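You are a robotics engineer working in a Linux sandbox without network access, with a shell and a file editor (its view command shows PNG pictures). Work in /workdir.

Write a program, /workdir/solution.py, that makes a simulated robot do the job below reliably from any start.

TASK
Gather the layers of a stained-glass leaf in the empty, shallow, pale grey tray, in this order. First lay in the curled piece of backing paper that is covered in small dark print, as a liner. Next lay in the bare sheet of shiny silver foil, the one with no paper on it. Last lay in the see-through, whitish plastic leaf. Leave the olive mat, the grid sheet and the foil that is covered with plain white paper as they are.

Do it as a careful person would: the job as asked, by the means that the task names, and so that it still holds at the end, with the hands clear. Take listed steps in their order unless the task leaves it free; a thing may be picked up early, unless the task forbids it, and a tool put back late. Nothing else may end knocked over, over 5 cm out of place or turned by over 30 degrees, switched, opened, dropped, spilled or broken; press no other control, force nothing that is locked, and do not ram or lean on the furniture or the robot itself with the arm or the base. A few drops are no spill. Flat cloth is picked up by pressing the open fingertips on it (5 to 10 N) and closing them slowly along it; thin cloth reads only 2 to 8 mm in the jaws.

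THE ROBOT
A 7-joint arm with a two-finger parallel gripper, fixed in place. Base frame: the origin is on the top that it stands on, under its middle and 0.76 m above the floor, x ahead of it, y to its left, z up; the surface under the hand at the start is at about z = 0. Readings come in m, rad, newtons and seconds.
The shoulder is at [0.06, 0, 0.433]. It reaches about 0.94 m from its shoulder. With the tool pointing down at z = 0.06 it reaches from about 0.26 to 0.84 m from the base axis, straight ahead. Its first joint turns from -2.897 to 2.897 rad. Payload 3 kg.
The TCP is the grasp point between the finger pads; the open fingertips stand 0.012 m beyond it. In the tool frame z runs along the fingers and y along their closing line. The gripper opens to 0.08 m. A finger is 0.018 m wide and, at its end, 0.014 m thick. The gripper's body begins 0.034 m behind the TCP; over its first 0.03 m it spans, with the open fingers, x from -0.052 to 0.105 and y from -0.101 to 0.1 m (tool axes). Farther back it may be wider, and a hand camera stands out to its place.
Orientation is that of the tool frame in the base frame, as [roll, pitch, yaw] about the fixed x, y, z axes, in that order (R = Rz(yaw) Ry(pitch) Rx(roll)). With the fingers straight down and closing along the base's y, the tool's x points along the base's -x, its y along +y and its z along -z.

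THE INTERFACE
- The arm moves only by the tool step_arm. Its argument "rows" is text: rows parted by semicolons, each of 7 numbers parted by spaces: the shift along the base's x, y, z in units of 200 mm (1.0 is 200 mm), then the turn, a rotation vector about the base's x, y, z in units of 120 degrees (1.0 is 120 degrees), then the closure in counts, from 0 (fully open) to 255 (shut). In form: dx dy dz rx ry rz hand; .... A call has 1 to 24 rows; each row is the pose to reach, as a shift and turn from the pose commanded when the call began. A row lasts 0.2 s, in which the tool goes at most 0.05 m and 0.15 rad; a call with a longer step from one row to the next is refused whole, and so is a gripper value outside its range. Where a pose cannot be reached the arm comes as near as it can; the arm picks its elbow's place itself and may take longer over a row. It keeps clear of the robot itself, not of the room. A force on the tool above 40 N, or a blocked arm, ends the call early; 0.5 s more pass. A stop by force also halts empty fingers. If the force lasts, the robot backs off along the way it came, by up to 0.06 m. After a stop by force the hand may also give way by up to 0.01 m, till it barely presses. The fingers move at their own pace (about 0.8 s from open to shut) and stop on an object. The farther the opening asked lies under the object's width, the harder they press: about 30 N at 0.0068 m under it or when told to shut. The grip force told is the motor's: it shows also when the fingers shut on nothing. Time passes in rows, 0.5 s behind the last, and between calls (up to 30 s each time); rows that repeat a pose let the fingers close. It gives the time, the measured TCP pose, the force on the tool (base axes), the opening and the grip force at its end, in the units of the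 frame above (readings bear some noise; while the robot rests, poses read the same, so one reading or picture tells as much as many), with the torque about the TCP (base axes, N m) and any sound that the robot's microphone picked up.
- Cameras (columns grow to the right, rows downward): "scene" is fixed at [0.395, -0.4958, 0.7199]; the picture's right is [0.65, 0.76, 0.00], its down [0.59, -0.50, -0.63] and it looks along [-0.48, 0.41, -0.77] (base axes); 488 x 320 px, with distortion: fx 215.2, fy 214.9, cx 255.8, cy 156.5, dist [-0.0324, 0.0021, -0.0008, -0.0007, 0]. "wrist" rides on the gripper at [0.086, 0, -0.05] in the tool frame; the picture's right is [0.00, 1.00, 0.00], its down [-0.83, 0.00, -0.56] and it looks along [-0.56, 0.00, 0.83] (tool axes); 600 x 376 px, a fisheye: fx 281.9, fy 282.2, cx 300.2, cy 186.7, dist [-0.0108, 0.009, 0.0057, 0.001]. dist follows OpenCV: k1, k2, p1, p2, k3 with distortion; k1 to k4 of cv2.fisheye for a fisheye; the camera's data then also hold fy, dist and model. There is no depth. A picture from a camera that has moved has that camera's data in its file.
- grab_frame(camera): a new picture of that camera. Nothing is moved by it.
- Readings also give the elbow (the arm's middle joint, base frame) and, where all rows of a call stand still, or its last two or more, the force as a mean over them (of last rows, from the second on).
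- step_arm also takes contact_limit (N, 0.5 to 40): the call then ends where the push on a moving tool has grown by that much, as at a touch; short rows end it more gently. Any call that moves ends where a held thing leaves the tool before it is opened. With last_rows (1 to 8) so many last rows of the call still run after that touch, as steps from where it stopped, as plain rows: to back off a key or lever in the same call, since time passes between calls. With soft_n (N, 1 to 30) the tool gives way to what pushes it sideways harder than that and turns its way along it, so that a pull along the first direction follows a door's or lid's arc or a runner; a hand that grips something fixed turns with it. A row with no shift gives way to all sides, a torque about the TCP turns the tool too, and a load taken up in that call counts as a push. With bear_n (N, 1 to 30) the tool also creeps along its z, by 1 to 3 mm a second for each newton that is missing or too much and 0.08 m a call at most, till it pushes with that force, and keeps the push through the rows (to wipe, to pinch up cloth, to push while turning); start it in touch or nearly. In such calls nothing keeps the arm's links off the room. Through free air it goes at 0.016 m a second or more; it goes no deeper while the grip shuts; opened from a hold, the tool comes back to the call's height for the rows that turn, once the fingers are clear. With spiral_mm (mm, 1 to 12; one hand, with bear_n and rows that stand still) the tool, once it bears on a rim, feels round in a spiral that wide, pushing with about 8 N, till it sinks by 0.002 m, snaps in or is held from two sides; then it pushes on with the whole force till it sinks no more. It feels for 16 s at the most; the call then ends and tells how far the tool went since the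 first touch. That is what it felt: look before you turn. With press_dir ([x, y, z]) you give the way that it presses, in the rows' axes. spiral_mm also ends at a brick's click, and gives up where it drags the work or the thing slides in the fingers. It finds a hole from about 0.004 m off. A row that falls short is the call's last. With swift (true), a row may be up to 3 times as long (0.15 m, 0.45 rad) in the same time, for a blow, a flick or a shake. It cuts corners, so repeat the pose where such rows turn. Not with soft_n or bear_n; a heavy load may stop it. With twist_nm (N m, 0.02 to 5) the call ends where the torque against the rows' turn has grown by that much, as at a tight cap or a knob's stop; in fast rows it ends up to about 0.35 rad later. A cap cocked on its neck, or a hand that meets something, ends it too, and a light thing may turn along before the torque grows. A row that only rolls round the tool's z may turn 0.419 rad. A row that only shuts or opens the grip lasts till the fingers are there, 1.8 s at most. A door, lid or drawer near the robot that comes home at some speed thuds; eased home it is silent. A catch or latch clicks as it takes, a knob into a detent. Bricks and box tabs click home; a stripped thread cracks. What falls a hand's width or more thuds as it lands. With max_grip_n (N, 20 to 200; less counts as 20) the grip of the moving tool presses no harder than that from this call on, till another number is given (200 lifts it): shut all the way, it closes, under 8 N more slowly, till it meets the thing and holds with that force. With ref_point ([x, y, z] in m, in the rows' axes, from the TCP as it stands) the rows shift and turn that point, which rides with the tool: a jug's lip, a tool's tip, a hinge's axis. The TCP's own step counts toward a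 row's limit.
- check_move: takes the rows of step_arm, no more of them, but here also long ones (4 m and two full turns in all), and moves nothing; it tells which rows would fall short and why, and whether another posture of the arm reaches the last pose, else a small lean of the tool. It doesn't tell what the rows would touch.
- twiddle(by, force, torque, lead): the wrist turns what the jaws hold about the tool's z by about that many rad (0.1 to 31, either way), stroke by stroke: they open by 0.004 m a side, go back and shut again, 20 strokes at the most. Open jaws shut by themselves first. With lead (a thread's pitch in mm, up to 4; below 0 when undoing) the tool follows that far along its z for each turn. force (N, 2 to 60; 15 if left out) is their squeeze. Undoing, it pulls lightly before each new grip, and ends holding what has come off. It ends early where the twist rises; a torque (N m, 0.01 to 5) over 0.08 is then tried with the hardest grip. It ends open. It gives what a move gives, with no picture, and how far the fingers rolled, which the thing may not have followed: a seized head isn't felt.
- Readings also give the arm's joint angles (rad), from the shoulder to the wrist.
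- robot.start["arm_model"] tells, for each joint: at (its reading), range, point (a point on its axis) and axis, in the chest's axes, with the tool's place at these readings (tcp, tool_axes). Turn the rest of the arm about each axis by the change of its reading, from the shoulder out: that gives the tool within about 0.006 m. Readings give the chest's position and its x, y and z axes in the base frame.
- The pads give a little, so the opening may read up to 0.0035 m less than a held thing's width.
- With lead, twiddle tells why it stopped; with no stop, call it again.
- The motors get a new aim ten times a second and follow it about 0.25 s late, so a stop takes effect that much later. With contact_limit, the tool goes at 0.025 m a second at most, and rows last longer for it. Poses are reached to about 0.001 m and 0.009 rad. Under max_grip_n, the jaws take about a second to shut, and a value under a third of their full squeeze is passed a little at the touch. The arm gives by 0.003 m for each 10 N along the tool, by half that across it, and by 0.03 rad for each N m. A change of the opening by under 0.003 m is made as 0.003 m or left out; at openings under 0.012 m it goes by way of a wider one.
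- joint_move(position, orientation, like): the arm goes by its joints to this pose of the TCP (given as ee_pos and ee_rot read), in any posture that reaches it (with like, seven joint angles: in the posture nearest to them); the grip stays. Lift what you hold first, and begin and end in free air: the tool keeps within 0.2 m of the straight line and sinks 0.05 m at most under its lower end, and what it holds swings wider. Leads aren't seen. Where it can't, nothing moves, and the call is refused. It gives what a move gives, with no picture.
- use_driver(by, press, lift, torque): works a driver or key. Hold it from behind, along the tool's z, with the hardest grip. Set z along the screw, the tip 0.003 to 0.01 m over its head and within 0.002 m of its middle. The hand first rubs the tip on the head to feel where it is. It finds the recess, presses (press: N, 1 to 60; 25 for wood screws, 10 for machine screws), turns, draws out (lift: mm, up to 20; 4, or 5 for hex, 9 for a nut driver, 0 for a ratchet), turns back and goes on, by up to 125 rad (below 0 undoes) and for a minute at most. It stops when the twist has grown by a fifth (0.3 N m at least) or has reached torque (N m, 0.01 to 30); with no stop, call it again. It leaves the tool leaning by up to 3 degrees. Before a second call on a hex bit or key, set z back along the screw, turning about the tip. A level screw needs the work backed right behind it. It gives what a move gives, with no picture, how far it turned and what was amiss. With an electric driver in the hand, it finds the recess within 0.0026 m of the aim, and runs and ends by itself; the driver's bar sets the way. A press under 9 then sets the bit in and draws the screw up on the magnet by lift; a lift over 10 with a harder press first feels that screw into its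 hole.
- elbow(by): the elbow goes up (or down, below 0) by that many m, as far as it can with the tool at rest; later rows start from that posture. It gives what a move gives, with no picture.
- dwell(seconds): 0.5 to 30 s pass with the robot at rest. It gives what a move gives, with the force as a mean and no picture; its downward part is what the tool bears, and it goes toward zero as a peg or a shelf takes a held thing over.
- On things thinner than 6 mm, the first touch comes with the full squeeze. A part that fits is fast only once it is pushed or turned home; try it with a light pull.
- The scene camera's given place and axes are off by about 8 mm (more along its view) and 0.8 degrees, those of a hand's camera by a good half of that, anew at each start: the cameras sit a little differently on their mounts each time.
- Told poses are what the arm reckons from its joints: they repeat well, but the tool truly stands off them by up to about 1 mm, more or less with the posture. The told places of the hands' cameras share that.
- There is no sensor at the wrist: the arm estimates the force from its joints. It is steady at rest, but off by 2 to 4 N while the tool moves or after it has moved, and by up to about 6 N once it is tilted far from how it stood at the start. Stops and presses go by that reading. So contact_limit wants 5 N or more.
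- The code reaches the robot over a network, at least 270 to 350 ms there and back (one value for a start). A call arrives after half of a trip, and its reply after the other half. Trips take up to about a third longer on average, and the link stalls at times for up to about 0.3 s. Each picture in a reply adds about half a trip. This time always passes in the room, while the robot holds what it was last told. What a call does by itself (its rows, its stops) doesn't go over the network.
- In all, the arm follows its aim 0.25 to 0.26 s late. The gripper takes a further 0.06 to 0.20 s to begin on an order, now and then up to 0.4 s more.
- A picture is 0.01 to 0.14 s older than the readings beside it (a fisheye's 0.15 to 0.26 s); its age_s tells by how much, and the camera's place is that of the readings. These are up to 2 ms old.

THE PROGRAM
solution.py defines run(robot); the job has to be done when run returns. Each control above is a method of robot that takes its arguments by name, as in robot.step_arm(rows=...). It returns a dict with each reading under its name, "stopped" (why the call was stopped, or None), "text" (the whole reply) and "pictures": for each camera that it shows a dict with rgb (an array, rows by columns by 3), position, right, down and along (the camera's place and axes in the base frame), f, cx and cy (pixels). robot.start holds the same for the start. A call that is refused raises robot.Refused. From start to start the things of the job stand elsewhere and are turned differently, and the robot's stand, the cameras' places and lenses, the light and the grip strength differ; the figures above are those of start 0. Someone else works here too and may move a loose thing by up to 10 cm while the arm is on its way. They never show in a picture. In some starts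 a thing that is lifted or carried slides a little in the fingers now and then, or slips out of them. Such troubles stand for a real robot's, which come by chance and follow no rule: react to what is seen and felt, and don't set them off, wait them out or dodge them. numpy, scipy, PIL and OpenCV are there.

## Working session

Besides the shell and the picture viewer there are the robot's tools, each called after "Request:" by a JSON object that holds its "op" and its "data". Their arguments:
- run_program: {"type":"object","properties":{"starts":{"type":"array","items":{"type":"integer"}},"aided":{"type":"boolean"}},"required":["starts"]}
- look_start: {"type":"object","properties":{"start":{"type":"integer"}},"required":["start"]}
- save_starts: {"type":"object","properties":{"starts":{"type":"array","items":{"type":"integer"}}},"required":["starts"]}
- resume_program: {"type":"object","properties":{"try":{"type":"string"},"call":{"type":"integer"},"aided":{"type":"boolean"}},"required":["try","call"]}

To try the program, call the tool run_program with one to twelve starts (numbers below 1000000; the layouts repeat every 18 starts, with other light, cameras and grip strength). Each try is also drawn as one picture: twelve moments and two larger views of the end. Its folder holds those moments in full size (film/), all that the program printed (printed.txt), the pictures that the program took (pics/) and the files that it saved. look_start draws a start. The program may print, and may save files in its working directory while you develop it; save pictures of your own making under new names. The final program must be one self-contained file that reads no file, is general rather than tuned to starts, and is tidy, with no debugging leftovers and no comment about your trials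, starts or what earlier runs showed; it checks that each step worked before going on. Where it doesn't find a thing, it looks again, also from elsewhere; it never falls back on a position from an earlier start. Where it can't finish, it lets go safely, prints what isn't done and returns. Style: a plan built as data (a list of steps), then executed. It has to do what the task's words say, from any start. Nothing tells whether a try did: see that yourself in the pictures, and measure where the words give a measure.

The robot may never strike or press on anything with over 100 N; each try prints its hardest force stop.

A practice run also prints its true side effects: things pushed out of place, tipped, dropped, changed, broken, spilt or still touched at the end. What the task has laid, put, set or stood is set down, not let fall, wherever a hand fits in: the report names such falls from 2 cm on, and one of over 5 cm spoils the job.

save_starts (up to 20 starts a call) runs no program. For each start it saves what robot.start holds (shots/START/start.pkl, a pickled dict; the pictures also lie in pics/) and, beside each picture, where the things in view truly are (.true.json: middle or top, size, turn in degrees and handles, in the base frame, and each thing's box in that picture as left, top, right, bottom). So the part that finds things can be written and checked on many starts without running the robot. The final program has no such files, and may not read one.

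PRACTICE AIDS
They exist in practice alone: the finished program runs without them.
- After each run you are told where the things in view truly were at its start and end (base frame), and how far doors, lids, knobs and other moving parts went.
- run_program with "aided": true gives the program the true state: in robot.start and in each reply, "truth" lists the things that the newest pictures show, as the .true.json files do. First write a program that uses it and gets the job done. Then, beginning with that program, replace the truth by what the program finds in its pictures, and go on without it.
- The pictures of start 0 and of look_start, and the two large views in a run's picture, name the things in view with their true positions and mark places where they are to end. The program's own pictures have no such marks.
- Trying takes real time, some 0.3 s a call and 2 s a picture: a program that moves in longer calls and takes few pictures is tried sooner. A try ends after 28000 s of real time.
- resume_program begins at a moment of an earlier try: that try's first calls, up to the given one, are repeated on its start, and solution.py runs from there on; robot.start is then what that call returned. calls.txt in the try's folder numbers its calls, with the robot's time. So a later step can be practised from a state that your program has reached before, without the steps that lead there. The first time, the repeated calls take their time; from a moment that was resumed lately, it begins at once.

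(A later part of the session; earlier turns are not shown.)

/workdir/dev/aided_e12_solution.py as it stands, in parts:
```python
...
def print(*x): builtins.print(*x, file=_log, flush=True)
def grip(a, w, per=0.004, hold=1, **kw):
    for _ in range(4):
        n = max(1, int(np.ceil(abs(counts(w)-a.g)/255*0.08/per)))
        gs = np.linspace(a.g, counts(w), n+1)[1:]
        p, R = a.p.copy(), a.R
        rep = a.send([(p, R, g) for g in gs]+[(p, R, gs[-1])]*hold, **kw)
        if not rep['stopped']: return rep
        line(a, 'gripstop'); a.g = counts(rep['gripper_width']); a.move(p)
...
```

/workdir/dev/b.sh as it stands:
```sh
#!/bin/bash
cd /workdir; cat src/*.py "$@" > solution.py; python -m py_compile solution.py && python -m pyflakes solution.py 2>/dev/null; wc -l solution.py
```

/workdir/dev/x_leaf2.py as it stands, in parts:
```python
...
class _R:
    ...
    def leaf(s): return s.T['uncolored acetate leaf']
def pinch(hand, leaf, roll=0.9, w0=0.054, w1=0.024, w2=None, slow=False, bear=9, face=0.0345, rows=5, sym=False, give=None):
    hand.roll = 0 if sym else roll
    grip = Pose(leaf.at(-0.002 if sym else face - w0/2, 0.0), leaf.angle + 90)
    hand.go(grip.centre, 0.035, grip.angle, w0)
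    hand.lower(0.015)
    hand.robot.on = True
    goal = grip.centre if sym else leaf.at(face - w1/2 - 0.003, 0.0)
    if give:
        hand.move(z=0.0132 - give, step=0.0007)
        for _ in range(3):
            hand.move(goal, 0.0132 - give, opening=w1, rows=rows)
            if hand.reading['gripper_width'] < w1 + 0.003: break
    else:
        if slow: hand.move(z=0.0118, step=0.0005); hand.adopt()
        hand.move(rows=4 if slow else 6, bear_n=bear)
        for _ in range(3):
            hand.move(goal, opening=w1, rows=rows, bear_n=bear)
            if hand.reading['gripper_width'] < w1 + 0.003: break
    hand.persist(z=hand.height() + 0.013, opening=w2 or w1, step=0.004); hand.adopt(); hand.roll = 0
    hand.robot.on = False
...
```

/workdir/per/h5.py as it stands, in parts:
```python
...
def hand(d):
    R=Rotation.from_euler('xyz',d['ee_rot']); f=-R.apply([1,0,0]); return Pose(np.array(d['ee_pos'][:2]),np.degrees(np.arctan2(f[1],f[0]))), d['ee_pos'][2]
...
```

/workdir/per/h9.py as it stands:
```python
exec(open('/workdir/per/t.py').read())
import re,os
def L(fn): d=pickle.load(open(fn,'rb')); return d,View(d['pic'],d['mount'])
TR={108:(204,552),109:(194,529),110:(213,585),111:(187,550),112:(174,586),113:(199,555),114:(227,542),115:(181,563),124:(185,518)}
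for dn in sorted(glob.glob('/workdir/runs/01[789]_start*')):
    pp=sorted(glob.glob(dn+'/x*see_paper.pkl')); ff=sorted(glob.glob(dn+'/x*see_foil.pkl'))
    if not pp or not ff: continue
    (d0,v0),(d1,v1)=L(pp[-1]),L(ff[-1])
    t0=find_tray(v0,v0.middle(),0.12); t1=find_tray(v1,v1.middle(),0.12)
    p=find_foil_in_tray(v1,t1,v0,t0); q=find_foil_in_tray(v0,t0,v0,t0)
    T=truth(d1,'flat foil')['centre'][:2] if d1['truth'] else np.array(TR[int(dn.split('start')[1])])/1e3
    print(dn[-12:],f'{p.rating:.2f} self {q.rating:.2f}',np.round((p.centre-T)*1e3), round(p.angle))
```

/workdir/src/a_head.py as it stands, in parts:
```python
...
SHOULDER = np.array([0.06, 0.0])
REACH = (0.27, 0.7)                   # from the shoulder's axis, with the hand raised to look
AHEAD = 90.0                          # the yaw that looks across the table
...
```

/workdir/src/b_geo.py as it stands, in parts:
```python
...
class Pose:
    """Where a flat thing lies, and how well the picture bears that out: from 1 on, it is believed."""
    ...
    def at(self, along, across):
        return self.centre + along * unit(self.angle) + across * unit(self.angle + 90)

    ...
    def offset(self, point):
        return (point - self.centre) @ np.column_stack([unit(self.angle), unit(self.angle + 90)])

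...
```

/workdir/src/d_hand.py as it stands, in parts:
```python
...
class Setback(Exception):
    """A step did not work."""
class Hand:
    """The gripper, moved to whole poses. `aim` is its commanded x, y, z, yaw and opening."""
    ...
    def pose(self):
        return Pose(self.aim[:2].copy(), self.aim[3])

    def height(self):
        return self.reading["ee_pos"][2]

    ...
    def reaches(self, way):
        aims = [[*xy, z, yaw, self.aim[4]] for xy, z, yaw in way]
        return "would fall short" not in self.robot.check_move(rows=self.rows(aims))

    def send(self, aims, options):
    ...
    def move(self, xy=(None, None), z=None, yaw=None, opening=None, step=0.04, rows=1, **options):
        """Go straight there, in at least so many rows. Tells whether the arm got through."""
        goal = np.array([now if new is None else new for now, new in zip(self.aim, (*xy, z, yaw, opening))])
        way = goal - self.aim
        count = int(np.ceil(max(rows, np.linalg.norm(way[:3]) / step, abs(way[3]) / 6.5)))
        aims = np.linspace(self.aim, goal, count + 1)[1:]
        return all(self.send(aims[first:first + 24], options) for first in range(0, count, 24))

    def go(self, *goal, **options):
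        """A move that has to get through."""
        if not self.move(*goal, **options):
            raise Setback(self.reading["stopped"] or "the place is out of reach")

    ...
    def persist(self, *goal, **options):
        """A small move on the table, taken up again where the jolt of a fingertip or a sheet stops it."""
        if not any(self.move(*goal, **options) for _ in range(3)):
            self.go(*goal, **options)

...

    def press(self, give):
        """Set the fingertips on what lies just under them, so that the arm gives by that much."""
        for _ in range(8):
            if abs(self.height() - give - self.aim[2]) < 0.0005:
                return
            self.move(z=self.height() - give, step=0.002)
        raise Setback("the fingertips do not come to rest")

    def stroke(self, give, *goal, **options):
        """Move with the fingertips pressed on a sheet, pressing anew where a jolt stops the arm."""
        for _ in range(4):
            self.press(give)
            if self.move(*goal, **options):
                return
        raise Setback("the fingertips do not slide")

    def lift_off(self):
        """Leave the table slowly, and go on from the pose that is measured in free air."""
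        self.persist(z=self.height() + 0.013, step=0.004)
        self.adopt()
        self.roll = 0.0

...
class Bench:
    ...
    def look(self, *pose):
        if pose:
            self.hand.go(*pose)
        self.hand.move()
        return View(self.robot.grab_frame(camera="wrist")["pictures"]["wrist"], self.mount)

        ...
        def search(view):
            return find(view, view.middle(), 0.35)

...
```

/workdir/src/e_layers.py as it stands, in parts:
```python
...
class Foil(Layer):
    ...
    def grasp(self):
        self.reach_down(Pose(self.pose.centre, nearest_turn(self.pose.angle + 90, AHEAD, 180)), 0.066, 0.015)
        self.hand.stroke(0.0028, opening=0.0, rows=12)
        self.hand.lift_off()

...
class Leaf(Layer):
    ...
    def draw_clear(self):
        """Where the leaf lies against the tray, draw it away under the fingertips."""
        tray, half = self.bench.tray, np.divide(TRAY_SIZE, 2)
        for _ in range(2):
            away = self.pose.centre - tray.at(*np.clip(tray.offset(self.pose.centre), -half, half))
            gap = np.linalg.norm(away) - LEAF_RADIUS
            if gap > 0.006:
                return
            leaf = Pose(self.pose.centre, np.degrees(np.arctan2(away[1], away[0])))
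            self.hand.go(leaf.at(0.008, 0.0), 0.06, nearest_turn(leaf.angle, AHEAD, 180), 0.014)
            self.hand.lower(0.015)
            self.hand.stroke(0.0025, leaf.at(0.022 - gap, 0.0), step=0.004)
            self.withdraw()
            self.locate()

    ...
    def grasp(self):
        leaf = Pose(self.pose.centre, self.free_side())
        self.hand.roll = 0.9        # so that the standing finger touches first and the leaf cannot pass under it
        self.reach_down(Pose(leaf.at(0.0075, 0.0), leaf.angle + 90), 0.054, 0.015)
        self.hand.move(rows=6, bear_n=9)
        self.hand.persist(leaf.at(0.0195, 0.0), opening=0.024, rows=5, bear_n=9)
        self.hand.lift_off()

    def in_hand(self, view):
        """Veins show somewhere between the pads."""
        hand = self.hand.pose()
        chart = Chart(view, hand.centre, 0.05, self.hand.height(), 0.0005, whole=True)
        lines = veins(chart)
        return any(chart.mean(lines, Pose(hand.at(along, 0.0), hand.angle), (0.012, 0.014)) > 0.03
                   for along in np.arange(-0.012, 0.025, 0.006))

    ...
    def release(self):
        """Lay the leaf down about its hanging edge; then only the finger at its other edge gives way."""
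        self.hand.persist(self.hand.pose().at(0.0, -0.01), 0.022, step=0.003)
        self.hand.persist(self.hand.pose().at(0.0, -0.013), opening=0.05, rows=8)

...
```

```bash
cd /workdir; python3 - <<'EOF'
p='src/d_hand.py'; s=open(p).read()
a=s.index('    def press('); b=s.index('    def lift_off(')
s=s[:a]+'''    def press(self, give):
        """Set the fingertips slowly on what lies just under them, so that the arm gives by that much."""
        for _ in range(8):
            if abs(self.height() - give - self.aim[2]) < 0.0005:
                return
            self.move(z=self.height() - give, step=0.0007)
        raise Setback("the fingertips do not come to rest")

    def stroke(self, give, xy, opening, rows):
        """Slide the fingertips pressed on a sheet, pressing anew where a jolt stops them on the way."""
        for _ in range(4):
            self.press(give)
            done = self.move(xy, opening=opening, rows=rows)
            if done or max(np.linalg.norm(self.aim[:2] - xy), abs(self.aim[4] - opening)) < 0.003:
                self.aim[4] = opening
                return
        raise Setback("the fingertips do not slide")

'''+s[b:]
open(p,'w').write(s)
p='src/e_layers.py'; s=open(p).read()
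s=s.replace("self.hand.stroke(0.0028, opening=0.0, rows=12)","self.hand.stroke(0.0028, self.grip.centre, opening=0.0, rows=12)")
s=s.replace("self.hand.stroke(0.0025, leaf.at(0.022 - gap, 0.0), step=0.004)","self.hand.stroke(0.0025, leaf.at(0.022 - gap, 0.0), opening=0.014, rows=6)")
s=s.replace('''        self.hand.move(rows=6, bear_n=9)
        self.hand.persist(leaf.at(0.0195, 0.0), opening=0.024, rows=5, bear_n=9)
''','''        self.hand.stroke(0.004, leaf.at(0.0225, 0.0), opening=0.018, rows=6)
''')
s=s.replace("self.hand.pose().at(0.0, -0.013), opening=0.05, rows=8","self.hand.pose().at(0.0, -0.016), opening=0.05, rows=8")
s=s.replace("(0.012, 0.014)) > 0.03","(0.012, 0.01)) > 0.03")
open(p,'w').write(s)
EOF
cat dev/tw2.py; dev/b.sh dev/spy.py dev/tw2.py
```

```text
def tweak(robot, spy):
    """Drop each layer once on the way, to try the recovery."""
    v = variant(robot, 4); _say('variant', v)
    globals()['RETRIES'] = 1
    orig = Layer.carry
    def carry(self):
        if not getattr(self, 'dropped', False):
            self.dropped = True
            g = self.goal_in(self.bench.tray); h = self.hand.pose()
            share = {Paper: (0.02, 0.3, 0.6, 0.97), Foil: (0.02, 0.15, 0.75, 0.97), Leaf: (0.02, 0.1, 0.5, 0.97)}[type(self)][v]
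            w = self.hand.aim[4]
            self.hand.go(h.centre+(g.centre-h.centre)*share, yaw=h.angle+(g.angle-h.angle)*share)
            self.hand.move(opening=w+0.03, rows=3); self.hand.move(opening=w, rows=4); self.hand.move(opening=w)
            _say('DROPPED', share, self.hand.reading['gripper_width'])
            self.bench.look(); _say(spy.st(spy.key()))
        return orig(self)
    Layer.carry = carry
1061 solution.py
```

```bash
cd /workdir; sed "s/if not getattr(self, 'dropped', False):/if type(self) is Leaf and v < 3 and not getattr(self, 'dropped', False):/; /RETRIES/d" dev/tw2.py > dev/tw6.py; dev/b.sh dev/spy.py dev/tw6.py
```

```text
1060 solution.py
```

Request:
{"op": "run_program", "data": {"starts": [235,237,215,478,114], "aided": true}}

```text
start 235: the program ran to its end; ended at 350 s after 201 calls; force stops 8, the hardest at 40 N; side effects: none; picture: runs/050_start235/film.png
truly, at the start (base frame, m): printed backing paper middle [0.298, 0.115, 0.004], its own corners [[0.289, 0.068, 0.01], [0.357, 0.069, 0.001], [0.356, 0.163, 0.0], [0.287, 0.162, 0.01]], 77% lying open; marker tray middle [0.2, 0.505, 0.011], turned 94.0 degrees; flat foil piece middle [0.58, 0.05, 0.0], its own corners [[0.514, -0.005, 0.0], [0.653, 0.005, 0.0], [0.646, 0.105, 0.0], [0.507, 0.095, 0.0]], 100% lying open; uncolored acetate leaf middle [0.135, 0.352, 0.0], its own corners [[0.101, 0.343, 0.0], [0.145, 0.317, 0.0], [0.164, 0.36, 0.0], [0.127, 0.386, 0.0]], 100% lying open; embossing folder cover middle [-0.3, 0.372, 0.049], turned to -0.0 degrees (shut 0.0, open 99.0); press bed middle [-0.3, 0.375, 0.04], slid to 0.0 (shut 0.0, open 0.23); glue stick middle [-0.12, 0.56, 0.049], turned 0.0 degrees; glue bottle middle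 [-0.05, 0.55, 0.088], turned 0.0 degrees; tape dispenser middle [-0.27, 0.545, 0.036], turned 0.0 degrees; pencil middle [-0.07, 0.35, 0.004], turned 80.0 degrees; press roller middle [-0.415, 0.375, 0.071], turned to 0.0 degrees (shut 0.0, open 360.0); eraser middle [-0.12, 0.235, 0.006], turned 15.0 degrees; embossing press middle [-0.415, 0.375, 0.059], turned 0.0 degrees; press crank middle [-0.415, 0.249, 0.103], turned to 0.0 degrees (shut 0.0, open 360.0); pen pot middle [0.05, 0.535, 0.049], turned 0.0 degrees; stapler arm middle [-0.479, 0.55, 0.041], turned to -0.0 degrees (shut 0.0, open 9.0)
truly, at the end (base frame, m): printed backing paper middle [0.202, 0.487, 0.007], its own corners [[0.256, 0.473, 0.005], [0.228, 0.559, 0.004], [0.139, 0.53, 0.004], [0.164, 0.465, 0.004]], 78% lying open; marker tray middle [0.2, 0.505, 0.011], turned 94.0 degrees; flat foil piece middle [0.204, 0.527, 0.009], its own corners [[0.163, 0.469, 0.033], [0.281, 0.495, 0.005], [0.256, 0.591, 0.012], [0.127, 0.555, 0.016]], 100% lying open; uncolored acetate leaf middle [0.209, 0.528, 0.011], its own corners [[0.182, 0.508, 0.007], [0.228, 0.498, 0.012], [0.231, 0.545, 0.007], [0.191, 0.557, 0.008]], 100% lying open; pen pot middle [0.05, 0.535, 0.049], turned 0.0 degrees; lid middle [0.39, 0.54, 0.066], turned 0.0 degrees; bone folder middle [0.263, 0.34, 0.003], turned 8.0 degrees; bead jar middle [0.39, 0.54, 0.034], turned 0.0 degrees; alcohol spray bottle trigger middle [0.469, 0.54, 0.18], turned to -0.0 degrees (shut 0.0, open 20.0); glue bottle middle [-0.05, 0.55, 0.088], turned 0.0 degrees; fine tip cap middle [0.419, 0.335, 0.007], turned 176.0 degrees; fine tip cap middle [0.397, 0.3, 0.008], turned -169.0 degrees; alcohol spray bottle middle [0.5, 0.54, 0.112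], turned 0.0 degrees; fine tip cap middle [0.437, 0.336, 0.007], turned 9.0 degrees; marker middle [0.413, 0.258, 0.008], turned 176.0 degrees; glue stick middle [-0.12, 0.56, 0.049], turned 0.0 degrees
truly, parts that move: embossing folder cover turns from 0 (shut) to 99 (open) degrees: -0 at the start, -0 to -0 on the way, -0 at the end; press bed slides from 0 (shut) to 230 (open) mm: 0 at the start, 0 to 0 on the way, 0 at the end; press roller turns from 0 (shut) to 360 (open) degrees: 0 at the start, 0 to 0 on the way, 0 at the end; press crank turns from 0 (shut) to 360 (open) degrees: 0 at the start, 0 to 0 on the way, 0 at the end; stapler arm turns from 0 (shut) to 9 (open) degrees: -0 at the start, -0 to -0 on the way, -0 at the end; alcohol spray bottle trigger turns from 0 (shut) to 20 (open) degrees: -0 at the start, -0 to -0 on the way, -0 at the end
Could not pick up the leaf: the fingertips do not come to rest
Could not see the leaf lie in the tray: it does not show there
The paper, the foil and the leaf lie in the tray.

start 237: the program ran to its end; ended at 264 s after 153 calls; force stops 8, the hardest at 40 N; side effects: none; picture: runs/050_start237/film.png
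truly, at the start (base frame, m): printed backing paper middle [0.298, 0.165, 0.004], its own corners [[0.289, 0.118, 0.01], [0.357, 0.119, 0.001], [0.356, 0.213, 0.0], [0.287, 0.212, 0.01]], 77% lying open; marker tray middle [0.207, 0.527, 0.011], turned -175.0 degrees; flat foil piece middle [0.58, 0.1, 0.0], its own corners [[0.514, 0.045, 0.0], [0.653, 0.055, 0.0], [0.646, 0.155, 0.0], [0.507, 0.145, 0.0]], 100% lying open; uncolored acetate leaf middle [0.135, 0.402, 0.0], its own corners [[0.101, 0.393, 0.0], [0.145, 0.367, 0.0], [0.164, 0.41, 0.0], [0.127, 0.436, 0.0]], 100% lying open; embossing folder cover middle [-0.3, 0.422, 0.049], turned to -0.0 degrees (shut 0.0, open 99.0); press bed middle [-0.3, 0.425, 0.04], slid to 0.0 (shut 0.0, open 0.23); eraser middle [-0.12, 0.285, 0.006], turned 15.0 degrees; pencil middle [-0.07, 0.4, 0.004], turned 80.0 degrees; press crank middle [-0.415, 0.299, 0.103], turned to 0.0 degrees (shut 0.0, open 360.0); press roller middle [-0.415, 0.425, 0.071], turned to 0.0 degrees (shut 0.0, open 360.0); glue bottle middle [-0.05, 0.6, 0.088], turned 0.0 degrees; glue stick middle [-0.12, 0.61, 0.049], turned 0.0 degrees; embossing press middle [-0.415, 0.425, 0.059], turned 0.0 degrees; cream card middle [-0.105, 0.14, 0.0], its own corners [[-0.05, 0.068, 0.0], [-0.055, 0.216, 0.0], [-0.16, 0.212, 0.0], [-0.155, 0.064, 0.0]], 100% lying open; tape dispenser middle [-0.27, 0.595, 0.036], turned 0.0 degrees; brown kraft card middle [-0.235, 0.135, 0.0], its own corners [[-0.186, 0.058, 0.0], [-0.179, 0.206, 0.0], [-0.284, 0.212, 0.0], [-0.291, 0.064, 0.0]], 100% lying open
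truly, at the end (base frame, m): printed backing paper middle [0.217, 0.513, 0.007], its own corners [[0.267, 0.49, 0.005], [0.256, 0.579, 0.004], [0.162, 0.567, 0.004], [0.175, 0.499, 0.004]], 77% lying open; marker tray middle [0.208, 0.526, 0.011], turned -175.0 degrees; flat foil piece middle [0.209, 0.55, 0.009], its own corners [[0.151, 0.498, 0.024], [0.278, 0.504, 0.008], [0.273, 0.603, 0.004], [0.14, 0.595, 0.017]], 100% lying open; uncolored acetate leaf middle [0.22, 0.554, 0.014], its own corners [[0.191, 0.544, 0.006], [0.23, 0.522, 0.017], [0.24, 0.562, 0.007], [0.211, 0.587, 0.015]], 97% lying open; pen pot middle [0.05, 0.585, 0.049], turned 0.0 degrees; bone folder middle [0.276, 0.392, 0.003], turned 9.0 degrees; lid middle [0.39, 0.59, 0.066], turned 0.0 degrees; bead jar middle [0.39, 0.59, 0.034], turned 0.0 degrees; alcohol spray bottle trigger middle [0.469, 0.59, 0.18], turned to -0.0 degrees (shut 0.0, open 20.0); glue bottle middle [-0.05, 0.6, 0.088], turned 0.0 degrees; fine tip cap middle [0.419, 0.385, 0.007], turned 176.0 degrees; fine tip cap middle [0.396, 0.35, 0.008], turned 84.0 degrees; fine tip cap middle [0.437, 0.386, 0.007], turned 9.0 degrees; alcohol spray bottle middle [0.5, 0.59, 0.112], turned 0.0 degrees; marker middle [0.413, 0.308, 0.008], turned 176.0 degrees; marker middle [0.384, 0.274, 0.008], turned 97.0 degrees
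truly, parts that move: embossing folder cover turns from 0 (shut) to 99 (open) degrees: -0 at the start, -0 to -0 on the way, -0 at the end; press bed slides from 0 (shut) to 230 (open) mm: 0 at the start, 0 to 0 on the way, 0 at the end; press crank turns from 0 (shut) to 360 (open) degrees: 0 at the start, 0 to 0 on the way, 0 at the end; press roller turns from 0 (shut) to 360 (open) degrees: 0 at the start, 0 to 0 on the way, 0 at the end; alcohol spray bottle trigger turns from 0 (shut) to 20 (open) degrees: -0 at the start, -0 to -0 on the way, -0 at the end
Could not pick up the leaf: the fingertips do not come to rest
The paper, the foil and the leaf lie in the tray.

start 215: the program ran to its end; ended at 296 s after 164 calls; force stops 0; side effects: none; picture: runs/050_start215/film.png
truly, at the start (base frame, m): printed backing paper middle [0.298, 0.115, 0.004], its own corners [[0.289, 0.068, 0.01], [0.357, 0.069, 0.001], [0.356, 0.163, 0.0], [0.287, 0.162, 0.01]], 77% lying open; marker tray middle [0.243, 0.524, 0.011], turned -89.0 degrees; flat foil piece middle [0.58, 0.05, 0.0], its own corners [[0.514, -0.005, 0.0], [0.653, 0.005, 0.0], [0.646, 0.105, 0.0], [0.507, 0.095, 0.0]], 100% lying open; uncolored acetate leaf middle [0.135, 0.352, 0.0], its own corners [[0.101, 0.343, 0.0], [0.145, 0.317, 0.0], [0.164, 0.36, 0.0], [0.127, 0.386, 0.0]], 100% lying open; glue stick middle [-0.12, 0.56, 0.049], turned 0.0 degrees; glue bottle middle [-0.05, 0.55, 0.088], turned 0.0 degrees; tape dispenser middle [-0.27, 0.545, 0.036], turned 0.0 degrees; embossing folder cover middle [-0.3, 0.372, 0.049], turned to -0.0 degrees (shut 0.0, open 99.0); press bed middle [-0.3, 0.375, 0.04], slid to 0.0 (shut 0.0, open 0.23); pen pot middle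 [0.05, 0.535, 0.049], turned 0.0 degrees; pencil middle [-0.07, 0.35, 0.004], turned 80.0 degrees; eraser middle [-0.12, 0.235, 0.006], turned 15.0 degrees; embossing press middle [-0.415, 0.375, 0.059], turned 0.0 degrees; press crank middle [-0.415, 0.249, 0.103], turned to 0.0 degrees (shut 0.0, open 360.0)
truly, at the end (base frame, m): printed backing paper middle [0.248, 0.509, 0.007], its own corners [[0.294, 0.479, 0.004], [0.294, 0.57, 0.004], [0.2, 0.568, 0.004], [0.205, 0.499, 0.004]], 78% lying open; marker tray middle [0.243, 0.524, 0.011], turned -89.0 degrees; flat foil piece middle [0.246, 0.547, 0.01], its own corners [[0.182, 0.502, 0.026], [0.311, 0.495, 0.014], [0.314, 0.595, 0.013], [0.179, 0.597, 0.016]], 100% lying open; uncolored acetate leaf middle [0.25, 0.548, 0.01], its own corners [[0.218, 0.536, 0.007], [0.262, 0.515, 0.016], [0.275, 0.558, 0.006], [0.239, 0.581, 0.007]], 100% lying open; lid middle [0.39, 0.54, 0.066], turned 0.0 degrees; bead jar middle [0.39, 0.54, 0.034], turned 0.0 degrees; alcohol spray bottle trigger middle [0.469, 0.54, 0.18], turned to -0.0 degrees (shut 0.0, open 20.0); pen pot middle [0.05, 0.535, 0.049], turned 0.0 degrees; bone folder middle [0.263, 0.34, 0.003], turned 8.0 degrees; alcohol spray bottle middle [0.5, 0.54, 0.112], turned 0.0 degrees; fine tip cap middle [0.419, 0.335, 0.007], turned 176.0 degrees; fine tip cap middle [0.397, 0.3, 0.008], turned -68.0 degrees; fine tip cap middle [0.437, 0.336, 0.007], turned 9.0 degrees; glue bottle middle [-0.05, 0.55, 0.088], turned 0.0 degrees; marker middle [0.413, 0.258, 0.008], turned 176.0 degrees; marker middle [0.384, 0.224, 0.008], turned -85.0 degrees
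truly, parts that move: embossing folder cover turns from 0 (shut) to 99 (open) degrees: -0 at the start, -0 to -0 on the way, -0 at the end; press bed slides from 0 (shut) to 230 (open) mm: 0 at the start, 0 to 0 on the way, 0 at the end; press crank turns from 0 (shut) to 360 (open) degrees: 0 at the start, 0 to 0 on the way, 0 at the end; alcohol spray bottle trigger turns from 0 (shut) to 20 (open) degrees: -0 at the start, -0 to -0 on the way, -0 at the end
Could not find the printed paper: the place is out of reach
Could not find the printed paper: the place is out of reach
Could not find the printed paper: the place is out of reach
Could not find the printed paper: the place is out of reach
The paper, the foil and the leaf lie in the tray.

start 478: the program ran to its end; ended at 328 s after 190 calls; force stops 0; side effects: none; picture: runs/050_start478/film.png
truly, at the start (base frame, m): printed backing paper middle [0.298, 0.165, 0.004], its own corners [[0.289, 0.118, 0.01], [0.357, 0.119, 0.001], [0.356, 0.213, 0.0], [0.287, 0.212, 0.01]], 77% lying open; marker tray middle [0.243, 0.528, 0.011], turned -88.0 degrees; flat foil piece middle [0.58, 0.1, 0.0], its own corners [[0.514, 0.045, 0.0], [0.653, 0.055, 0.0], [0.646, 0.155, 0.0], [0.507, 0.145, 0.0]], 100% lying open; uncolored acetate leaf middle [0.135, 0.402, 0.0], its own corners [[0.101, 0.393, 0.0], [0.145, 0.367, 0.0], [0.164, 0.41, 0.0], [0.127, 0.436, 0.0]], 100% lying open; eraser middle [-0.12, 0.285, 0.006], turned 15.0 degrees; pencil middle [-0.07, 0.4, 0.004], turned 80.0 degrees; embossing folder cover middle [-0.3, 0.422, 0.049], turned to -0.0 degrees (shut 0.0, open 99.0); cream card middle [-0.105, 0.14, 0.0], its own corners [[-0.05, 0.068, 0.0], [-0.055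, 0.216, 0.0], [-0.16, 0.212, 0.0], [-0.155, 0.064, 0.0]], 100% lying open; press bed middle [-0.3, 0.425, 0.04], slid to 0.0 (shut 0.0, open 0.23); glue bottle middle [-0.05, 0.6, 0.088], turned 0.0 degrees; brown kraft card middle [-0.235, 0.135, 0.0], its own corners [[-0.186, 0.058, 0.0], [-0.179, 0.206, 0.0], [-0.284, 0.212, 0.0], [-0.291, 0.064, 0.0]], 100% lying open; glue stick middle [-0.12, 0.61, 0.049], turned 0.0 degrees; pen pot middle [0.05, 0.585, 0.049], turned 0.0 degrees; press roller middle [-0.415, 0.425, 0.071], turned to 0.0 degrees (shut 0.0, open 360.0); crinkled foil piece middle [0.186, 0.184, 0.002], its own corners [[0.131, 0.123, 0.0], [0.243, 0.15, 0.004], [0.239, 0.244, 0.004], [0.115, 0.216, 0.001]], 100% lying open; white backing paper middle [0.191, 0.195, 0.003], its own corners [[0.13, 0.134, 0.001], [0.221, 0.18, 0.018], [0.257, 0.255, 0.007], [0.11, 0.222, 0.001]], 95% lying open
truly, at the end (base frame, m): printed backing paper middle [0.251, 0.519, 0.007], its own corners [[0.301, 0.498, 0.005], [0.29, 0.584, 0.004], [0.196, 0.572, 0.004], [0.209, 0.504, 0.005]], 78% lying open; marker tray middle [0.243, 0.528, 0.011], turned -88.0 degrees; flat foil piece middle [0.259, 0.56, 0.01], its own corners [[0.197, 0.509, 0.011], [0.326, 0.513, 0.024], [0.323, 0.611, 0.022], [0.191, 0.606, 0.007]], 100% lying open; uncolored acetate leaf middle [0.254, 0.551, 0.011], its own corners [[0.223, 0.539, 0.006], [0.267, 0.518, 0.014], [0.278, 0.562, 0.005], [0.242, 0.584, 0.011]], 100% lying open; lid middle [0.39, 0.59, 0.066], turned 0.0 degrees; bone folder middle [0.263, 0.39, 0.003], turned 8.0 degrees; bead jar middle [0.39, 0.59, 0.034], turned 0.0 degrees; alcohol spray bottle trigger middle [0.469, 0.59, 0.18], turned to -0.0 degrees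 (shut 0.0, open 20.0); pen pot middle [0.05, 0.585, 0.049], turned 0.0 degrees; fine tip cap middle [0.419, 0.385, 0.007], turned 176.0 degrees; fine tip cap middle [0.396, 0.35, 0.008], turned 94.0 degrees; fine tip cap middle [0.437, 0.386, 0.007], turned 9.0 degrees; alcohol spray bottle middle [0.5, 0.59, 0.112], turned 0.0 degrees; marker middle [0.413, 0.308, 0.008], turned 176.0 degrees; marker middle [0.384, 0.274, 0.008], turned 126.0 degrees; glue bottle middle [-0.05, 0.6, 0.088], turned 0.0 degrees
truly, parts that move: embossing folder cover turns from 0 (shut) to 99 (open) degrees: -0 at the start, -0 to -0 on the way, -0 at the end; press bed slides from 0 (shut) to 230 (open) mm: 0 at the start, 0 to 0 on the way, 0 at the end; press roller turns from 0 (shut) to 360 (open) degrees: 0 at the start, 0 to 0 on the way, 0 at the end; stapler arm turns from 0 (shut) to 9 (open) degrees: -0 at the start, -0 to -0 on the way, -0 at the end; alcohol spray bottle trigger turns from 0 (shut) to 20 (open) degrees: -0 at the start, -0 to -0 on the way, -0 at the end
Could not see the leaf lie in the tray: it does not show there
The paper, the foil and the leaf lie in the tray.

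start 114: the program ran to its end; ended at 234 s after 125 calls; force stops 0; side effects: none; picture: runs/050_start114/film.png
truly, at the start (base frame, m): printed backing paper middle [0.298, 0.165, 0.004], its own corners [[0.289, 0.118, 0.01], [0.357, 0.119, 0.001], [0.356, 0.213, 0.0], [0.287, 0.212, 0.01]], 77% lying open; marker tray middle [0.232, 0.519, 0.011], turned 9.0 degrees; flat foil piece middle [0.58, 0.1, 0.0], its own corners [[0.514, 0.045, 0.0], [0.653, 0.055, 0.0], [0.646, 0.155, 0.0], [0.507, 0.145, 0.0]], 100% lying open; uncolored acetate leaf middle [0.135, 0.402, 0.0], its own corners [[0.101, 0.393, 0.0], [0.145, 0.367, 0.0], [0.164, 0.41, 0.0], [0.127, 0.436, 0.0]], 100% lying open; pen pot middle [0.05, 0.585, 0.049], turned 0.0 degrees; glue bottle middle [-0.05, 0.6, 0.088], turned 0.0 degrees; pencil middle [-0.07, 0.4, 0.004], turned 80.0 degrees; glue stick middle [-0.12, 0.61, 0.049], turned 0.0 degrees; bone folder middle [0.263, 0.39, 0.003], turned 8.0 degrees; eraser middle [-0.12, 0.285, 0.006], turned 15.0 degrees; white backing paper middle [0.191, 0.195, 0.003], its own corners [[0.13, 0.134, 0.001], [0.221, 0.18, 0.018], [0.257, 0.255, 0.007], [0.11, 0.222, 0.001]], 95% lying open; grid paper sheet middle [0.198, 0.2, 0.0], its own corners [[-0.018, 0.06, 0.0], [0.414, 0.06, 0.0], [0.414, 0.34, 0.0], [-0.018, 0.34, 0.0]], 100% lying open; crinkled foil piece middle [0.186, 0.184, 0.002], its own corners [[0.131, 0.123, 0.0], [0.243, 0.15, 0.004], [0.239, 0.244, 0.004], [0.115, 0.216, 0.001]], 100% lying open; lid middle [0.39, 0.59, 0.066], turned 0.0 degrees; thank-you card middle [0.28, 0.578, 0.65], its own corners [[0.209, 0.522, 0.65], [0.357, 0.529, 0.65], [0.351, 0.634, 0.65], [0.203, 0.627, 0.65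]], 100% lying open; alcohol spray bottle trigger middle [0.469, 0.59, 0.18], turned to -0.0 degrees (shut 0.0, open 20.0)
truly, at the end (base frame, m): printed backing paper middle [0.226, 0.504, 0.007], its own corners [[0.278, 0.485, 0.004], [0.257, 0.574, 0.004], [0.165, 0.551, 0.004], [0.186, 0.485, 0.004]], 78% lying open; marker tray middle [0.234, 0.521, 0.011], turned 9.0 degrees; flat foil piece middle [0.23, 0.542, 0.008], its own corners [[0.177, 0.483, 0.021], [0.305, 0.505, 0.012], [0.287, 0.603, 0.007], [0.156, 0.578, 0.012]], 100% lying open; uncolored acetate leaf middle [0.239, 0.545, 0.011], its own corners [[0.209, 0.529, 0.01], [0.256, 0.514, 0.015], [0.262, 0.558, 0.005], [0.223, 0.576, 0.01]], 100% lying open; lid middle [0.39, 0.59, 0.066], turned 0.0 degrees; bone folder middle [0.263, 0.39, 0.003], turned 8.0 degrees; bead jar middle [0.39, 0.59, 0.034], turned 0.0 degrees; pen pot middle [0.05, 0.585, 0.049], turned 0.0 degrees; alcohol spray bottle trigger middle [0.469, 0.59, 0.18], turned to -0.0 degrees (shut 0.0, open 20.0); fine tip cap middle [0.419, 0.385, 0.007], turned 176.0 degrees; fine tip cap middle [0.396, 0.35, 0.008], turned 87.0 degrees; fine tip cap middle [0.437, 0.386, 0.007], turned 9.0 degrees; alcohol spray bottle middle [0.5, 0.59, 0.112], turned 0.0 degrees; marker middle [0.413, 0.308, 0.008], turned 176.0 degrees; glue bottle middle [-0.05, 0.6, 0.088], turned 0.0 degrees; marker middle [0.384, 0.274, 0.008], turned 108.0 degrees
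truly, parts that move: alcohol spray bottle trigger turns from 0 (shut) to 20 (open) degrees: -0 at the start, -0 to -0 on the way, -0 at the end
The paper, the foil and the leaf lie in the tray.
```

```bash
cd /workdir; F='s/stopped in row \([0-9]*\): the force on the tool passed.*; the c/F40 r\1/; s/; the commanded pose is now the measured one//; s/ \[\[.*//'; for s in 235 237; do echo "## $s"; sed -n '/== pick up the leaf/,$p' runs/050_start$s/log.txt | grep -v "^  check\|== draw\|fit_tray\|find_leaf" | sed "$F" | cut -c1-130 | head -14; done; echo; head -40 runs/050_start215/log.txt | grep -v "fit_tray\|find_paper" | cut -c1-170;  head -24 runs/050_start215/q.txt | cut -c1-120
```

```text
## 235
== pick up the leaf
  #95 t188 p[140.6,351.7,60.3] y105 r+0.7 F[1.6,0.0,0.8] w54.0 g0.1   aceta c[135,352,0] top0 o1.0
  #96 t190 p[140.4,351.8,15.6] y105 r+0.7 F[-1.1,0.1,-1.0] w54.0 g0.0 contact_limit   aceta c[135,352,0] top0 o1.0
  #97 t192 p[140.7,352.4,13.1] y105 r+0.8 F[0.4,-1.3,7.0] w54.0 g0.1   aceta c[135,352,0] top0 o1.0
  #98 t194 p[140.2,352.8,13.4] y105 r+0.9 F[0.8,0.8,0.9] w54.0 g0.0  STOP F40 r4 aceta c[135,352,0] top0 o1.0
  #99 t196 p[140.7,353.3,13.7] y105 r+0.8 F[0.5,1.6,1.3] w54.0 g0.0  STOP F40 r6 aceta c[134,351,0] top0 o1.0
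  #100 t198 p[140.4,353.7,13.5] y105 r+1.0 F[-0.9,-0.4,0.3] w54.0 g0.0  STOP F40 r6 aceta c[133,350,0] top0 o1.0
  #101 t201 p[140.1,353.8,13.8] y105 r+1.0 F[-1.6,-1.2,-0.9] w54.0 g0.1  STOP F40 r6 aceta c[132,350,0] top0 o1.0
  #102 t203 p[140.5,354.6,13.9] y105 r+1.0 F[0.6,-1.4,1.0] w54.0 g0.1  STOP F40 r6 aceta c[131,349,0] top0 o1.0
  #103 t206 p[140.6,355.0,13.4] y105 r+1.0 F[0.7,-0.4,-0.7] w54.0 g0.0  STOP F40 r6 aceta c[130,349,0] top0 o1.0
  #104 t207 p[140.6,355.9,13.2] y105 r+0.9 F[-0.3,0.5,0.7] w54.0 g0.1  STOP F40 r5 aceta c[130,348,0] top0 o1.0
!! SETBACK Setback('the fingertips do not come to rest')
  #105 t209 p[140.5,355.4,25.7] y105 r+0.8 F[0.0,0.6,-0.8] w54.0 g0.0   aceta c[130,348,0] top0 o1.0
  #106 t210 p[140.5,355.5,64.9] y105 r+0.3 F[-0.4,-0.1,-1.2] w54.0 g0.1   aceta c[130,348,0] top0 o1.0
## 237
== pick up the leaf
  #105 t192 p[142.8,373.3,59.5] y60 r+0.8 F[-1.4,0.2,-1.7] w53.9 g0.0   aceta c[137,378,0] top0 o1.0
  #106 t195 p[142.8,373.4,14.6] y60 r+0.8 F[-0.9,-0.1,-1.6] w53.9 g0.0 contact_limit   aceta c[137,378,0] top0 o1.0
  #107 t197 p[142.8,373.8,14.0] y60 r+0.6 F[-0.8,-0.1,-0.9] w53.9 g0.0  STOP F40 r7 aceta c[137,377,0] top0 o1.0
  #108 t199 p[142.6,375.3,13.8] y60 r+0.4 F[0.3,-0.2,0.4] w53.6 g0.0  STOP F40 r6 aceta c[139,377,0] top0 o1.0
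  #109 t201 p[142.5,376.1,13.8] y60 r+0.4 F[-1.1,-0.5,0.6] w53.6 g0.1  STOP F40 r6 aceta c[145,375,0] top1 o1.0
  #110 t203 p[141.5,376.3,14.0] y60 r+0.3 F[-1.9,1.6,-0.6] w53.9 g0.1  STOP F40 r6 aceta c[151,375,0] top0 o1.0
  #111 t206 p[141.6,376.7,13.6] y60 r+0.1 F[0.6,0.3,-3.3] w53.6 g0.0  STOP F40 r6 aceta c[157,375,0] top1 o1.0
  #112 t208 p[141.3,377.6,13.9] y59 r+0.3 F[-1.2,-0.5,-0.3] w53.9 g0.1  STOP F40 r6 aceta c[162,371,0] top1 o1.0
  MOVED bone folder 3 call 113 pick_leaf
  #113 t210 p[141.5,378.0,13.6] y59 r+0.3 F[-2.3,-1.1,8.8] w53.9 g0.1  STOP F40 r6 aceta c[164,370,0] top1 o1.0
  MOVED bone folder 7 call 114 pick_leaf
  #114 t212 p[140.5,377.9,13.9] y59 r+0.2 F[-3.9,-1.0,-0.5] w53.9 g0.0  STOP F40 r6 aceta c[170,365,0] top1 o1.0
!! SETBACK Setback('the fingertips do not come to rest')

variant 3
== bring the elbow up
== look over the table
  #4 pic x01_look_tray p[200, 420, 270] w80.0
  #7 pic x02_look_tray p[360, 220, 270] w80.0
  #10 pic x03_look_tray p[420, 100, 270] w80.0
  #13 pic x04_look_tray p[450, 150, 270] w80.0
== find the tray
== find the printed paper
  check every row is in reach
  joint_move None [0.3599, 0.3001, 0.3] [0.782, -0.152, 0.003, 2.625, 0.005, 0.668, -0.787]
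  #21 t42 p[321.0,106.3,180.1] y90 r-0.3 F[0.1,0.1,-2.1] w80.0 g0.0 SHORT  
!! SETBACK Setback('the place is out of reach')
== find the printed paper
  check every row is in reach
  joint_move None [0.3598, 0.2996, 0.2998] [0.787, -0.154, -0.002, 2.632, 0.002, 0.658, -0.789]
  #32 t62 p[320.9,106.4,176.2] y90 r+0.3 F[0.7,0.8,0.2] w80.0 g0.1 SHORT  
!! SETBACK Setback('the place is out of reach')
== find the printed paper
  check every row is in reach
  joint_move None [0.3598, 0.3003, 0.2998] [0.787, -0.152, -0.002, 2.628, 0.0, 0.66, -0.782]
1 look_tray [-151, 508, 271] 0 [2.31, 0.25, -0.34, 2.21, 0.13, 0.7, 1.87] [-0.02, 0.13, 0.72]
2 look_tray [201, 420, 270] 90 [1.77, -0.03, -0.52, 2.58, -0.03, 0.59, -0.3] [0.09, 0.07, 0.75]
3 look_tray [200, 420, 270] 90 [1.77, -0.03, -0.52, 2.58, -0.04, 0.59, -0.3] [0.09, 0.07, 0.75]
5 look_tray [360, 220, 270] 150 [1.49, -0.35, -0.95, 2.79, -0.49, 0.62, -1.63] [0.12, -0.07, 0.75]
6 look_tray [360, 220, 270] 150 [1.49, -0.35, -0.95, 2.78, -0.49, 0.62, -1.63] [0.12, -0.07, 0.75]
8 look_tray [420, 100, 270] 90 [1.12, -0.33, -0.93, 2.78, -0.47, 0.62, -0.96] [0.1, -0.08, 0.75]
9 look_tray [420, 100, 270] 90 [1.12, -0.33, -0.93, 2.78, -0.47, 0.62, -0.96] [0.1, -0.08, 0.75]
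11 look_tray [450, 150, 270] 20 [1.05, -0.12, -0.71, 2.66, -0.15, 0.58, 0.13] [0.12, -0.01, 0.75]
12 look_tray [450, 150, 270] 20 [1.05, -0.12, -0.71, 2.66, -0.15, 0.58, 0.13] [0.12, -0.01, 0.75]
14 find_paper [450, 150, 270] 20 [1.05, -0.12, -0.71, 2.66, -0.15, 0.58, 0.13] [0.12, -0.01, 0.75]
16 find_paper [360, 300, 300] 90 [1.37, -0.18, -0.61, 2.62, -0.17, 0.68, -0.67] [0.11, -0.0, 0.76]
18 find_paper [321, 106, 180] 90 [1.39, -0.15, -1.24, 3.03, -0.78, 0.22, -0.66] [0.13, -0.04, 0.75]
19 find_paper [321, 106, 180] 90 [1.39, -0.15, -1.24, 3.03, -0.77, 0.22, -0.66] [0.13, -0.04, 0.75]
21 find_paper [321, 106, 180] 90 [1.39, -0.15, -1.24, 3.03, -0.77, 0.22, -0.66] [0.13, -0.04, 0.75]
22 find_paper [321, 106, 180] 90 [1.41, -0.16, -1.26, 3.03, -0.75, 0.22, -0.69] [0.13, -0.04, 0.75]
23 find_paper [321, 106, 180] 90 [1.4, -0.16, -1.26, 3.03, -0.75, 0.22, -0.69] [0.13, -0.04, 0.75]
24 find_paper [321, 106, 180] 90 [1.4, -0.16, -1.26, 3.03, -0.75, 0.22, -0.69] [0.13, -0.04, 0.75]
25 find_paper [321, 105, 271] 90 [1.06, -0.75, -0.92, 3.03, -0.83, 0.82, -0.64] [0.03, -0.19, 0.7]
27 find_paper [360, 299, 300] 90 [1.73, -0.27, -0.98, 2.62, -0.34, 0.7, -0.54] [0.13, -0.03, 0.75]
29 find_paper [321, 106, 180] 90 [1.38, -0.15, -1.22, 3.03, -0.73, 0.22, -0.69] [0.13, -0.03, 0.75]
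30 find_paper [321, 106, 180] 90 [1.37, -0.15, -1.22, 3.03, -0.72, 0.22, -0.69] [0.13, -0.03, 0.75]
32 find_paper [321, 106, 176] 90 [1.43, -0.12, -1.25, 3.04, -0.66, 0.19, -0.73] [0.14, -0.02, 0.75]
33 find_paper [321, 106, 176] 90 [1.43, -0.12, -1.25, 3.04, -0.66, 0.19, -0.73] [0.14, -0.02, 0.75]
34 find_paper [321, 106, 176] 90 [1.43, -0.12, -1.25, 3.04, -0.66, 0.19, -0.73] [0.14, -0.02, 0.75]
```

```bash
cd /workdir; python3 - <<'EOF'
p='src/d_hand.py'; s=open(p).read()
s=s.replace('''        if pose:
            self.hand.go(*pose)
        self.hand.move()
''','''        """Take a picture at rest, from that pose or as near to it as the arm reaches."""
        if pose and not self.hand.move(*pose) and self.hand.reading["stopped"]:
            raise Setback(self.hand.reading["stopped"])
        self.hand.move()
''')
open(p,'w').write(s)
p='src/a_head.py'; s=open(p).read()
s=s.replace("REACH = (0.27, 0.7) ","REACH = (0.3, 0.7)  ")
open(p,'w').write(s)
EOF
python3 - <<'EOF'
s=open('/workdir/dev/x_leaf2.py').read()
s=s[:s.index('def pinch(')]+'''import re
def run(robot):
    R = _R(robot); h = Hand(R); h.aim[4] = 0.054
    rng = np.random.default_rng(1); out = open('trials.txt', 'w')
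    side0 = h.aim[3] - 90; home = np.array(R.leaf()['centre'][:2])
    h.move(z=0.02)
    for n in range(N_TRIALS):
        c = np.array(R.leaf()['centre'][:2])
        if np.linalg.norm(c - home) > 0.02: break
        kind = 'same' if n < 3 else 'bare' if n % 8 == 7 else 'var'
        side, w0, roll, pitch = side0, 0.054, 0.9, 0
        if kind != 'same':
            side = side0 + rng.uniform(-30, 5); w0 = rng.choice([0.042, 0.048, 0.054, 0.060]); roll = rng.choice([0.3, 0.9, 1.5]); pitch = rng.choice([0, 0, 3])
        leaf = Pose(c + ([-0.075, 0.0] if kind == 'bare' else 0), side if kind != 'bare' else -90)
        h.roll, h.pitch = roll, pitch
        h.move(leaf.at(0.0345 - w0/2, 0), 0.02, leaf.angle + 90, w0); h.move(z=0.015, step=0.003)
        a = h.aim.copy(); aims = np.repeat(a[None], 11, 0); aims[:, 2] = np.maximum(0.015 - 0.0007*np.arange(1, 12), 0.0087)
        h.send(aims, {}); r = h.reading
        m = re.search(r'row (\\d+)', r['stopped'] or '')
        e = Rotation.from_euler('xyz', r['ee_rot']).as_euler('ZXY', degrees=True)
        d = np.array(R.leaf()['centre'][:2]) - c
        print(kind, round(side), w0, roll, pitch, m.group(1) if m else 0, r['wrist_force'][2], round(r['ee_pos'][2]*1e3, 1), round(e[1], 1), *np.round(leaf.offset(c + d)*1e3 - leaf.offset(c)*1e3, 1), file=out, flush=True)
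        h.move(z=0.02, step=0.004)
Hand.pitch = 0
Hand.turn_for = lambda s, yaw: Rotation.from_euler('ZXY', [yaw, s.roll, 180 + s.pitch], degrees=True)
N_TRIALS = 100
'''
open('/workdir/dev/x_touch.py','w').write(s)
EOF
dev/b.sh dev/x_touch.py
```

```text
1017 solution.py
```

Request:
{"op": "resume_program", "data": {"try": "050_start235", "call": 96, "aided": true}}

```text
start 235: the program ran to its end; ended at 416 s after 121 calls; force stops 14, the hardest at 40 N; side effects: none; picture: runs/051_start235/film.png
truly, at the start (base frame, m): printed backing paper middle [0.298, 0.115, 0.004], its own corners [[0.289, 0.068, 0.01], [0.357, 0.069, 0.001], [0.356, 0.163, 0.0], [0.287, 0.162, 0.01]], 77% lying open; marker tray middle [0.2, 0.505, 0.011], turned 94.0 degrees; flat foil piece middle [0.58, 0.05, 0.0], its own corners [[0.514, -0.005, 0.0], [0.653, 0.005, 0.0], [0.646, 0.105, 0.0], [0.507, 0.095, 0.0]], 100% lying open; uncolored acetate leaf middle [0.135, 0.352, 0.0], its own corners [[0.101, 0.343, 0.0], [0.145, 0.317, 0.0], [0.164, 0.36, 0.0], [0.127, 0.386, 0.0]], 100% lying open; embossing folder cover middle [-0.3, 0.372, 0.049], turned to -0.0 degrees (shut 0.0, open 99.0); press bed middle [-0.3, 0.375, 0.04], slid to 0.0 (shut 0.0, open 0.23); glue stick middle [-0.12, 0.56, 0.049], turned 0.0 degrees; glue bottle middle [-0.05, 0.55, 0.088], turned 0.0 degrees; tape dispenser middle [-0.27, 0.545, 0.036], turned 0.0 degrees; pencil middle [-0.07, 0.35, 0.004], turned 80.0 degrees; press roller middle [-0.415, 0.375, 0.071], turned to 0.0 degrees (shut 0.0, open 360.0); eraser middle [-0.12, 0.235, 0.006], turned 15.0 degrees; embossing press middle [-0.415, 0.375, 0.059], turned 0.0 degrees; press crank middle [-0.415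, 0.249, 0.103], turned to 0.0 degrees (shut 0.0, open 360.0); pen pot middle [0.05, 0.535, 0.049], turned 0.0 degrees; stapler arm middle [-0.479, 0.55, 0.041], turned to -0.0 degrees (shut 0.0, open 9.0)
truly, at the end (base frame, m): printed backing paper middle [0.196, 0.486, 0.007], its own corners [[0.246, 0.462, 0.005], [0.235, 0.551, 0.004], [0.141, 0.54, 0.004], [0.154, 0.472, 0.004]], 77% lying open; marker tray middle [0.2, 0.505, 0.011], turned 94.0 degrees; flat foil piece middle [0.198, 0.524, 0.008], its own corners [[0.143, 0.475, 0.029], [0.267, 0.479, 0.005], [0.259, 0.578, 0.004], [0.128, 0.567, 0.006]], 100% lying open; uncolored acetate leaf middle [0.117, 0.341, 0.0], its own corners [[0.087, 0.324, 0.0], [0.136, 0.31, 0.0], [0.144, 0.356, 0.0], [0.101, 0.371, 0.0]], 100% lying open; bone folder middle [0.263, 0.34, 0.003], turned 8.0 degrees; pencil middle [-0.07, 0.35, 0.004], turned 80.0 degrees; grid paper sheet middle [0.198, 0.15, 0.0], its own corners [[-0.018, 0.01, 0.0], [0.414, 0.01, 0.0], [0.414, 0.29, 0.0], [-0.018, 0.29, 0.0]], 100% lying open; white backing paper middle [0.191, 0.145, 0.003], its own corners [[0.13, 0.084, 0.001], [0.221, 0.13, 0.018], [0.257, 0.205, 0.007], [0.11, 0.172, 0.001]], 95% lying open; pen pot middle [0.05, 0.535, 0.049], turned 0.0 degrees; crinkled foil piece middle [0.186, 0.134, 0.002], its own corners [[0.131, 0.073, 0.0], [0.243, 0.1, 0.004], [0.239, 0.194, 0.004], [0.115, 0.166, 0.001]], 100% lying open; silicone mat middle [0.233, 0.117, 0.001], its own corners [[0.184, 0.024, 0.001], [0.326, 0.068, 0.001], [0.283, 0.21, 0.001], [0.14, 0.166, 0.001]], 100% lying open; marker middle [0.384, 0.224, 0.008], turned 65.0 degrees; glue bottle middle [-0.05, 0.55, 0.088], turned 0.0 degrees; marker middle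 [0.413, 0.258, 0.008], turned 176.0 degrees; brush tip cap middle [0.377, 0.179, 0.008], turned -93.0 degrees; brush tip cap middle [0.41, 0.213, 0.008], turned 176.0 degrees
truly, parts that move: embossing folder cover turns from 0 (shut) to 99 (open) degrees: -0 at the start, -0 to -0 on the way, -0 at the end; press bed slides from 0 (shut) to 230 (open) mm: 0 at the start, 0 to 0 on the way, 0 at the end; press roller turns from 0 (shut) to 360 (open) degrees: 0 at the start, 0 to 0 on the way, 0 at the end; press crank turns from 0 (shut) to 360 (open) degrees: 0 at the start, 0 to 0 on the way, 0 at the end; stapler arm turns from 0 (shut) to 9 (open) degrees: -0 at the start, -0 to -0 on the way, -0 at the end; alcohol spray bottle trigger turns from 0 (shut) to 20 (open) degrees: -0 at the start, -0 to -0 on the way, -0 at the end
```

```bash
cd /workdir; (head -3 runs/051_start235/trials.txt; tail -n +4 runs/051_start235/trials.txt | sort -k1,1 -k4,4n -k3,3n) | column -t
```

```text
bash: column: command not found
```

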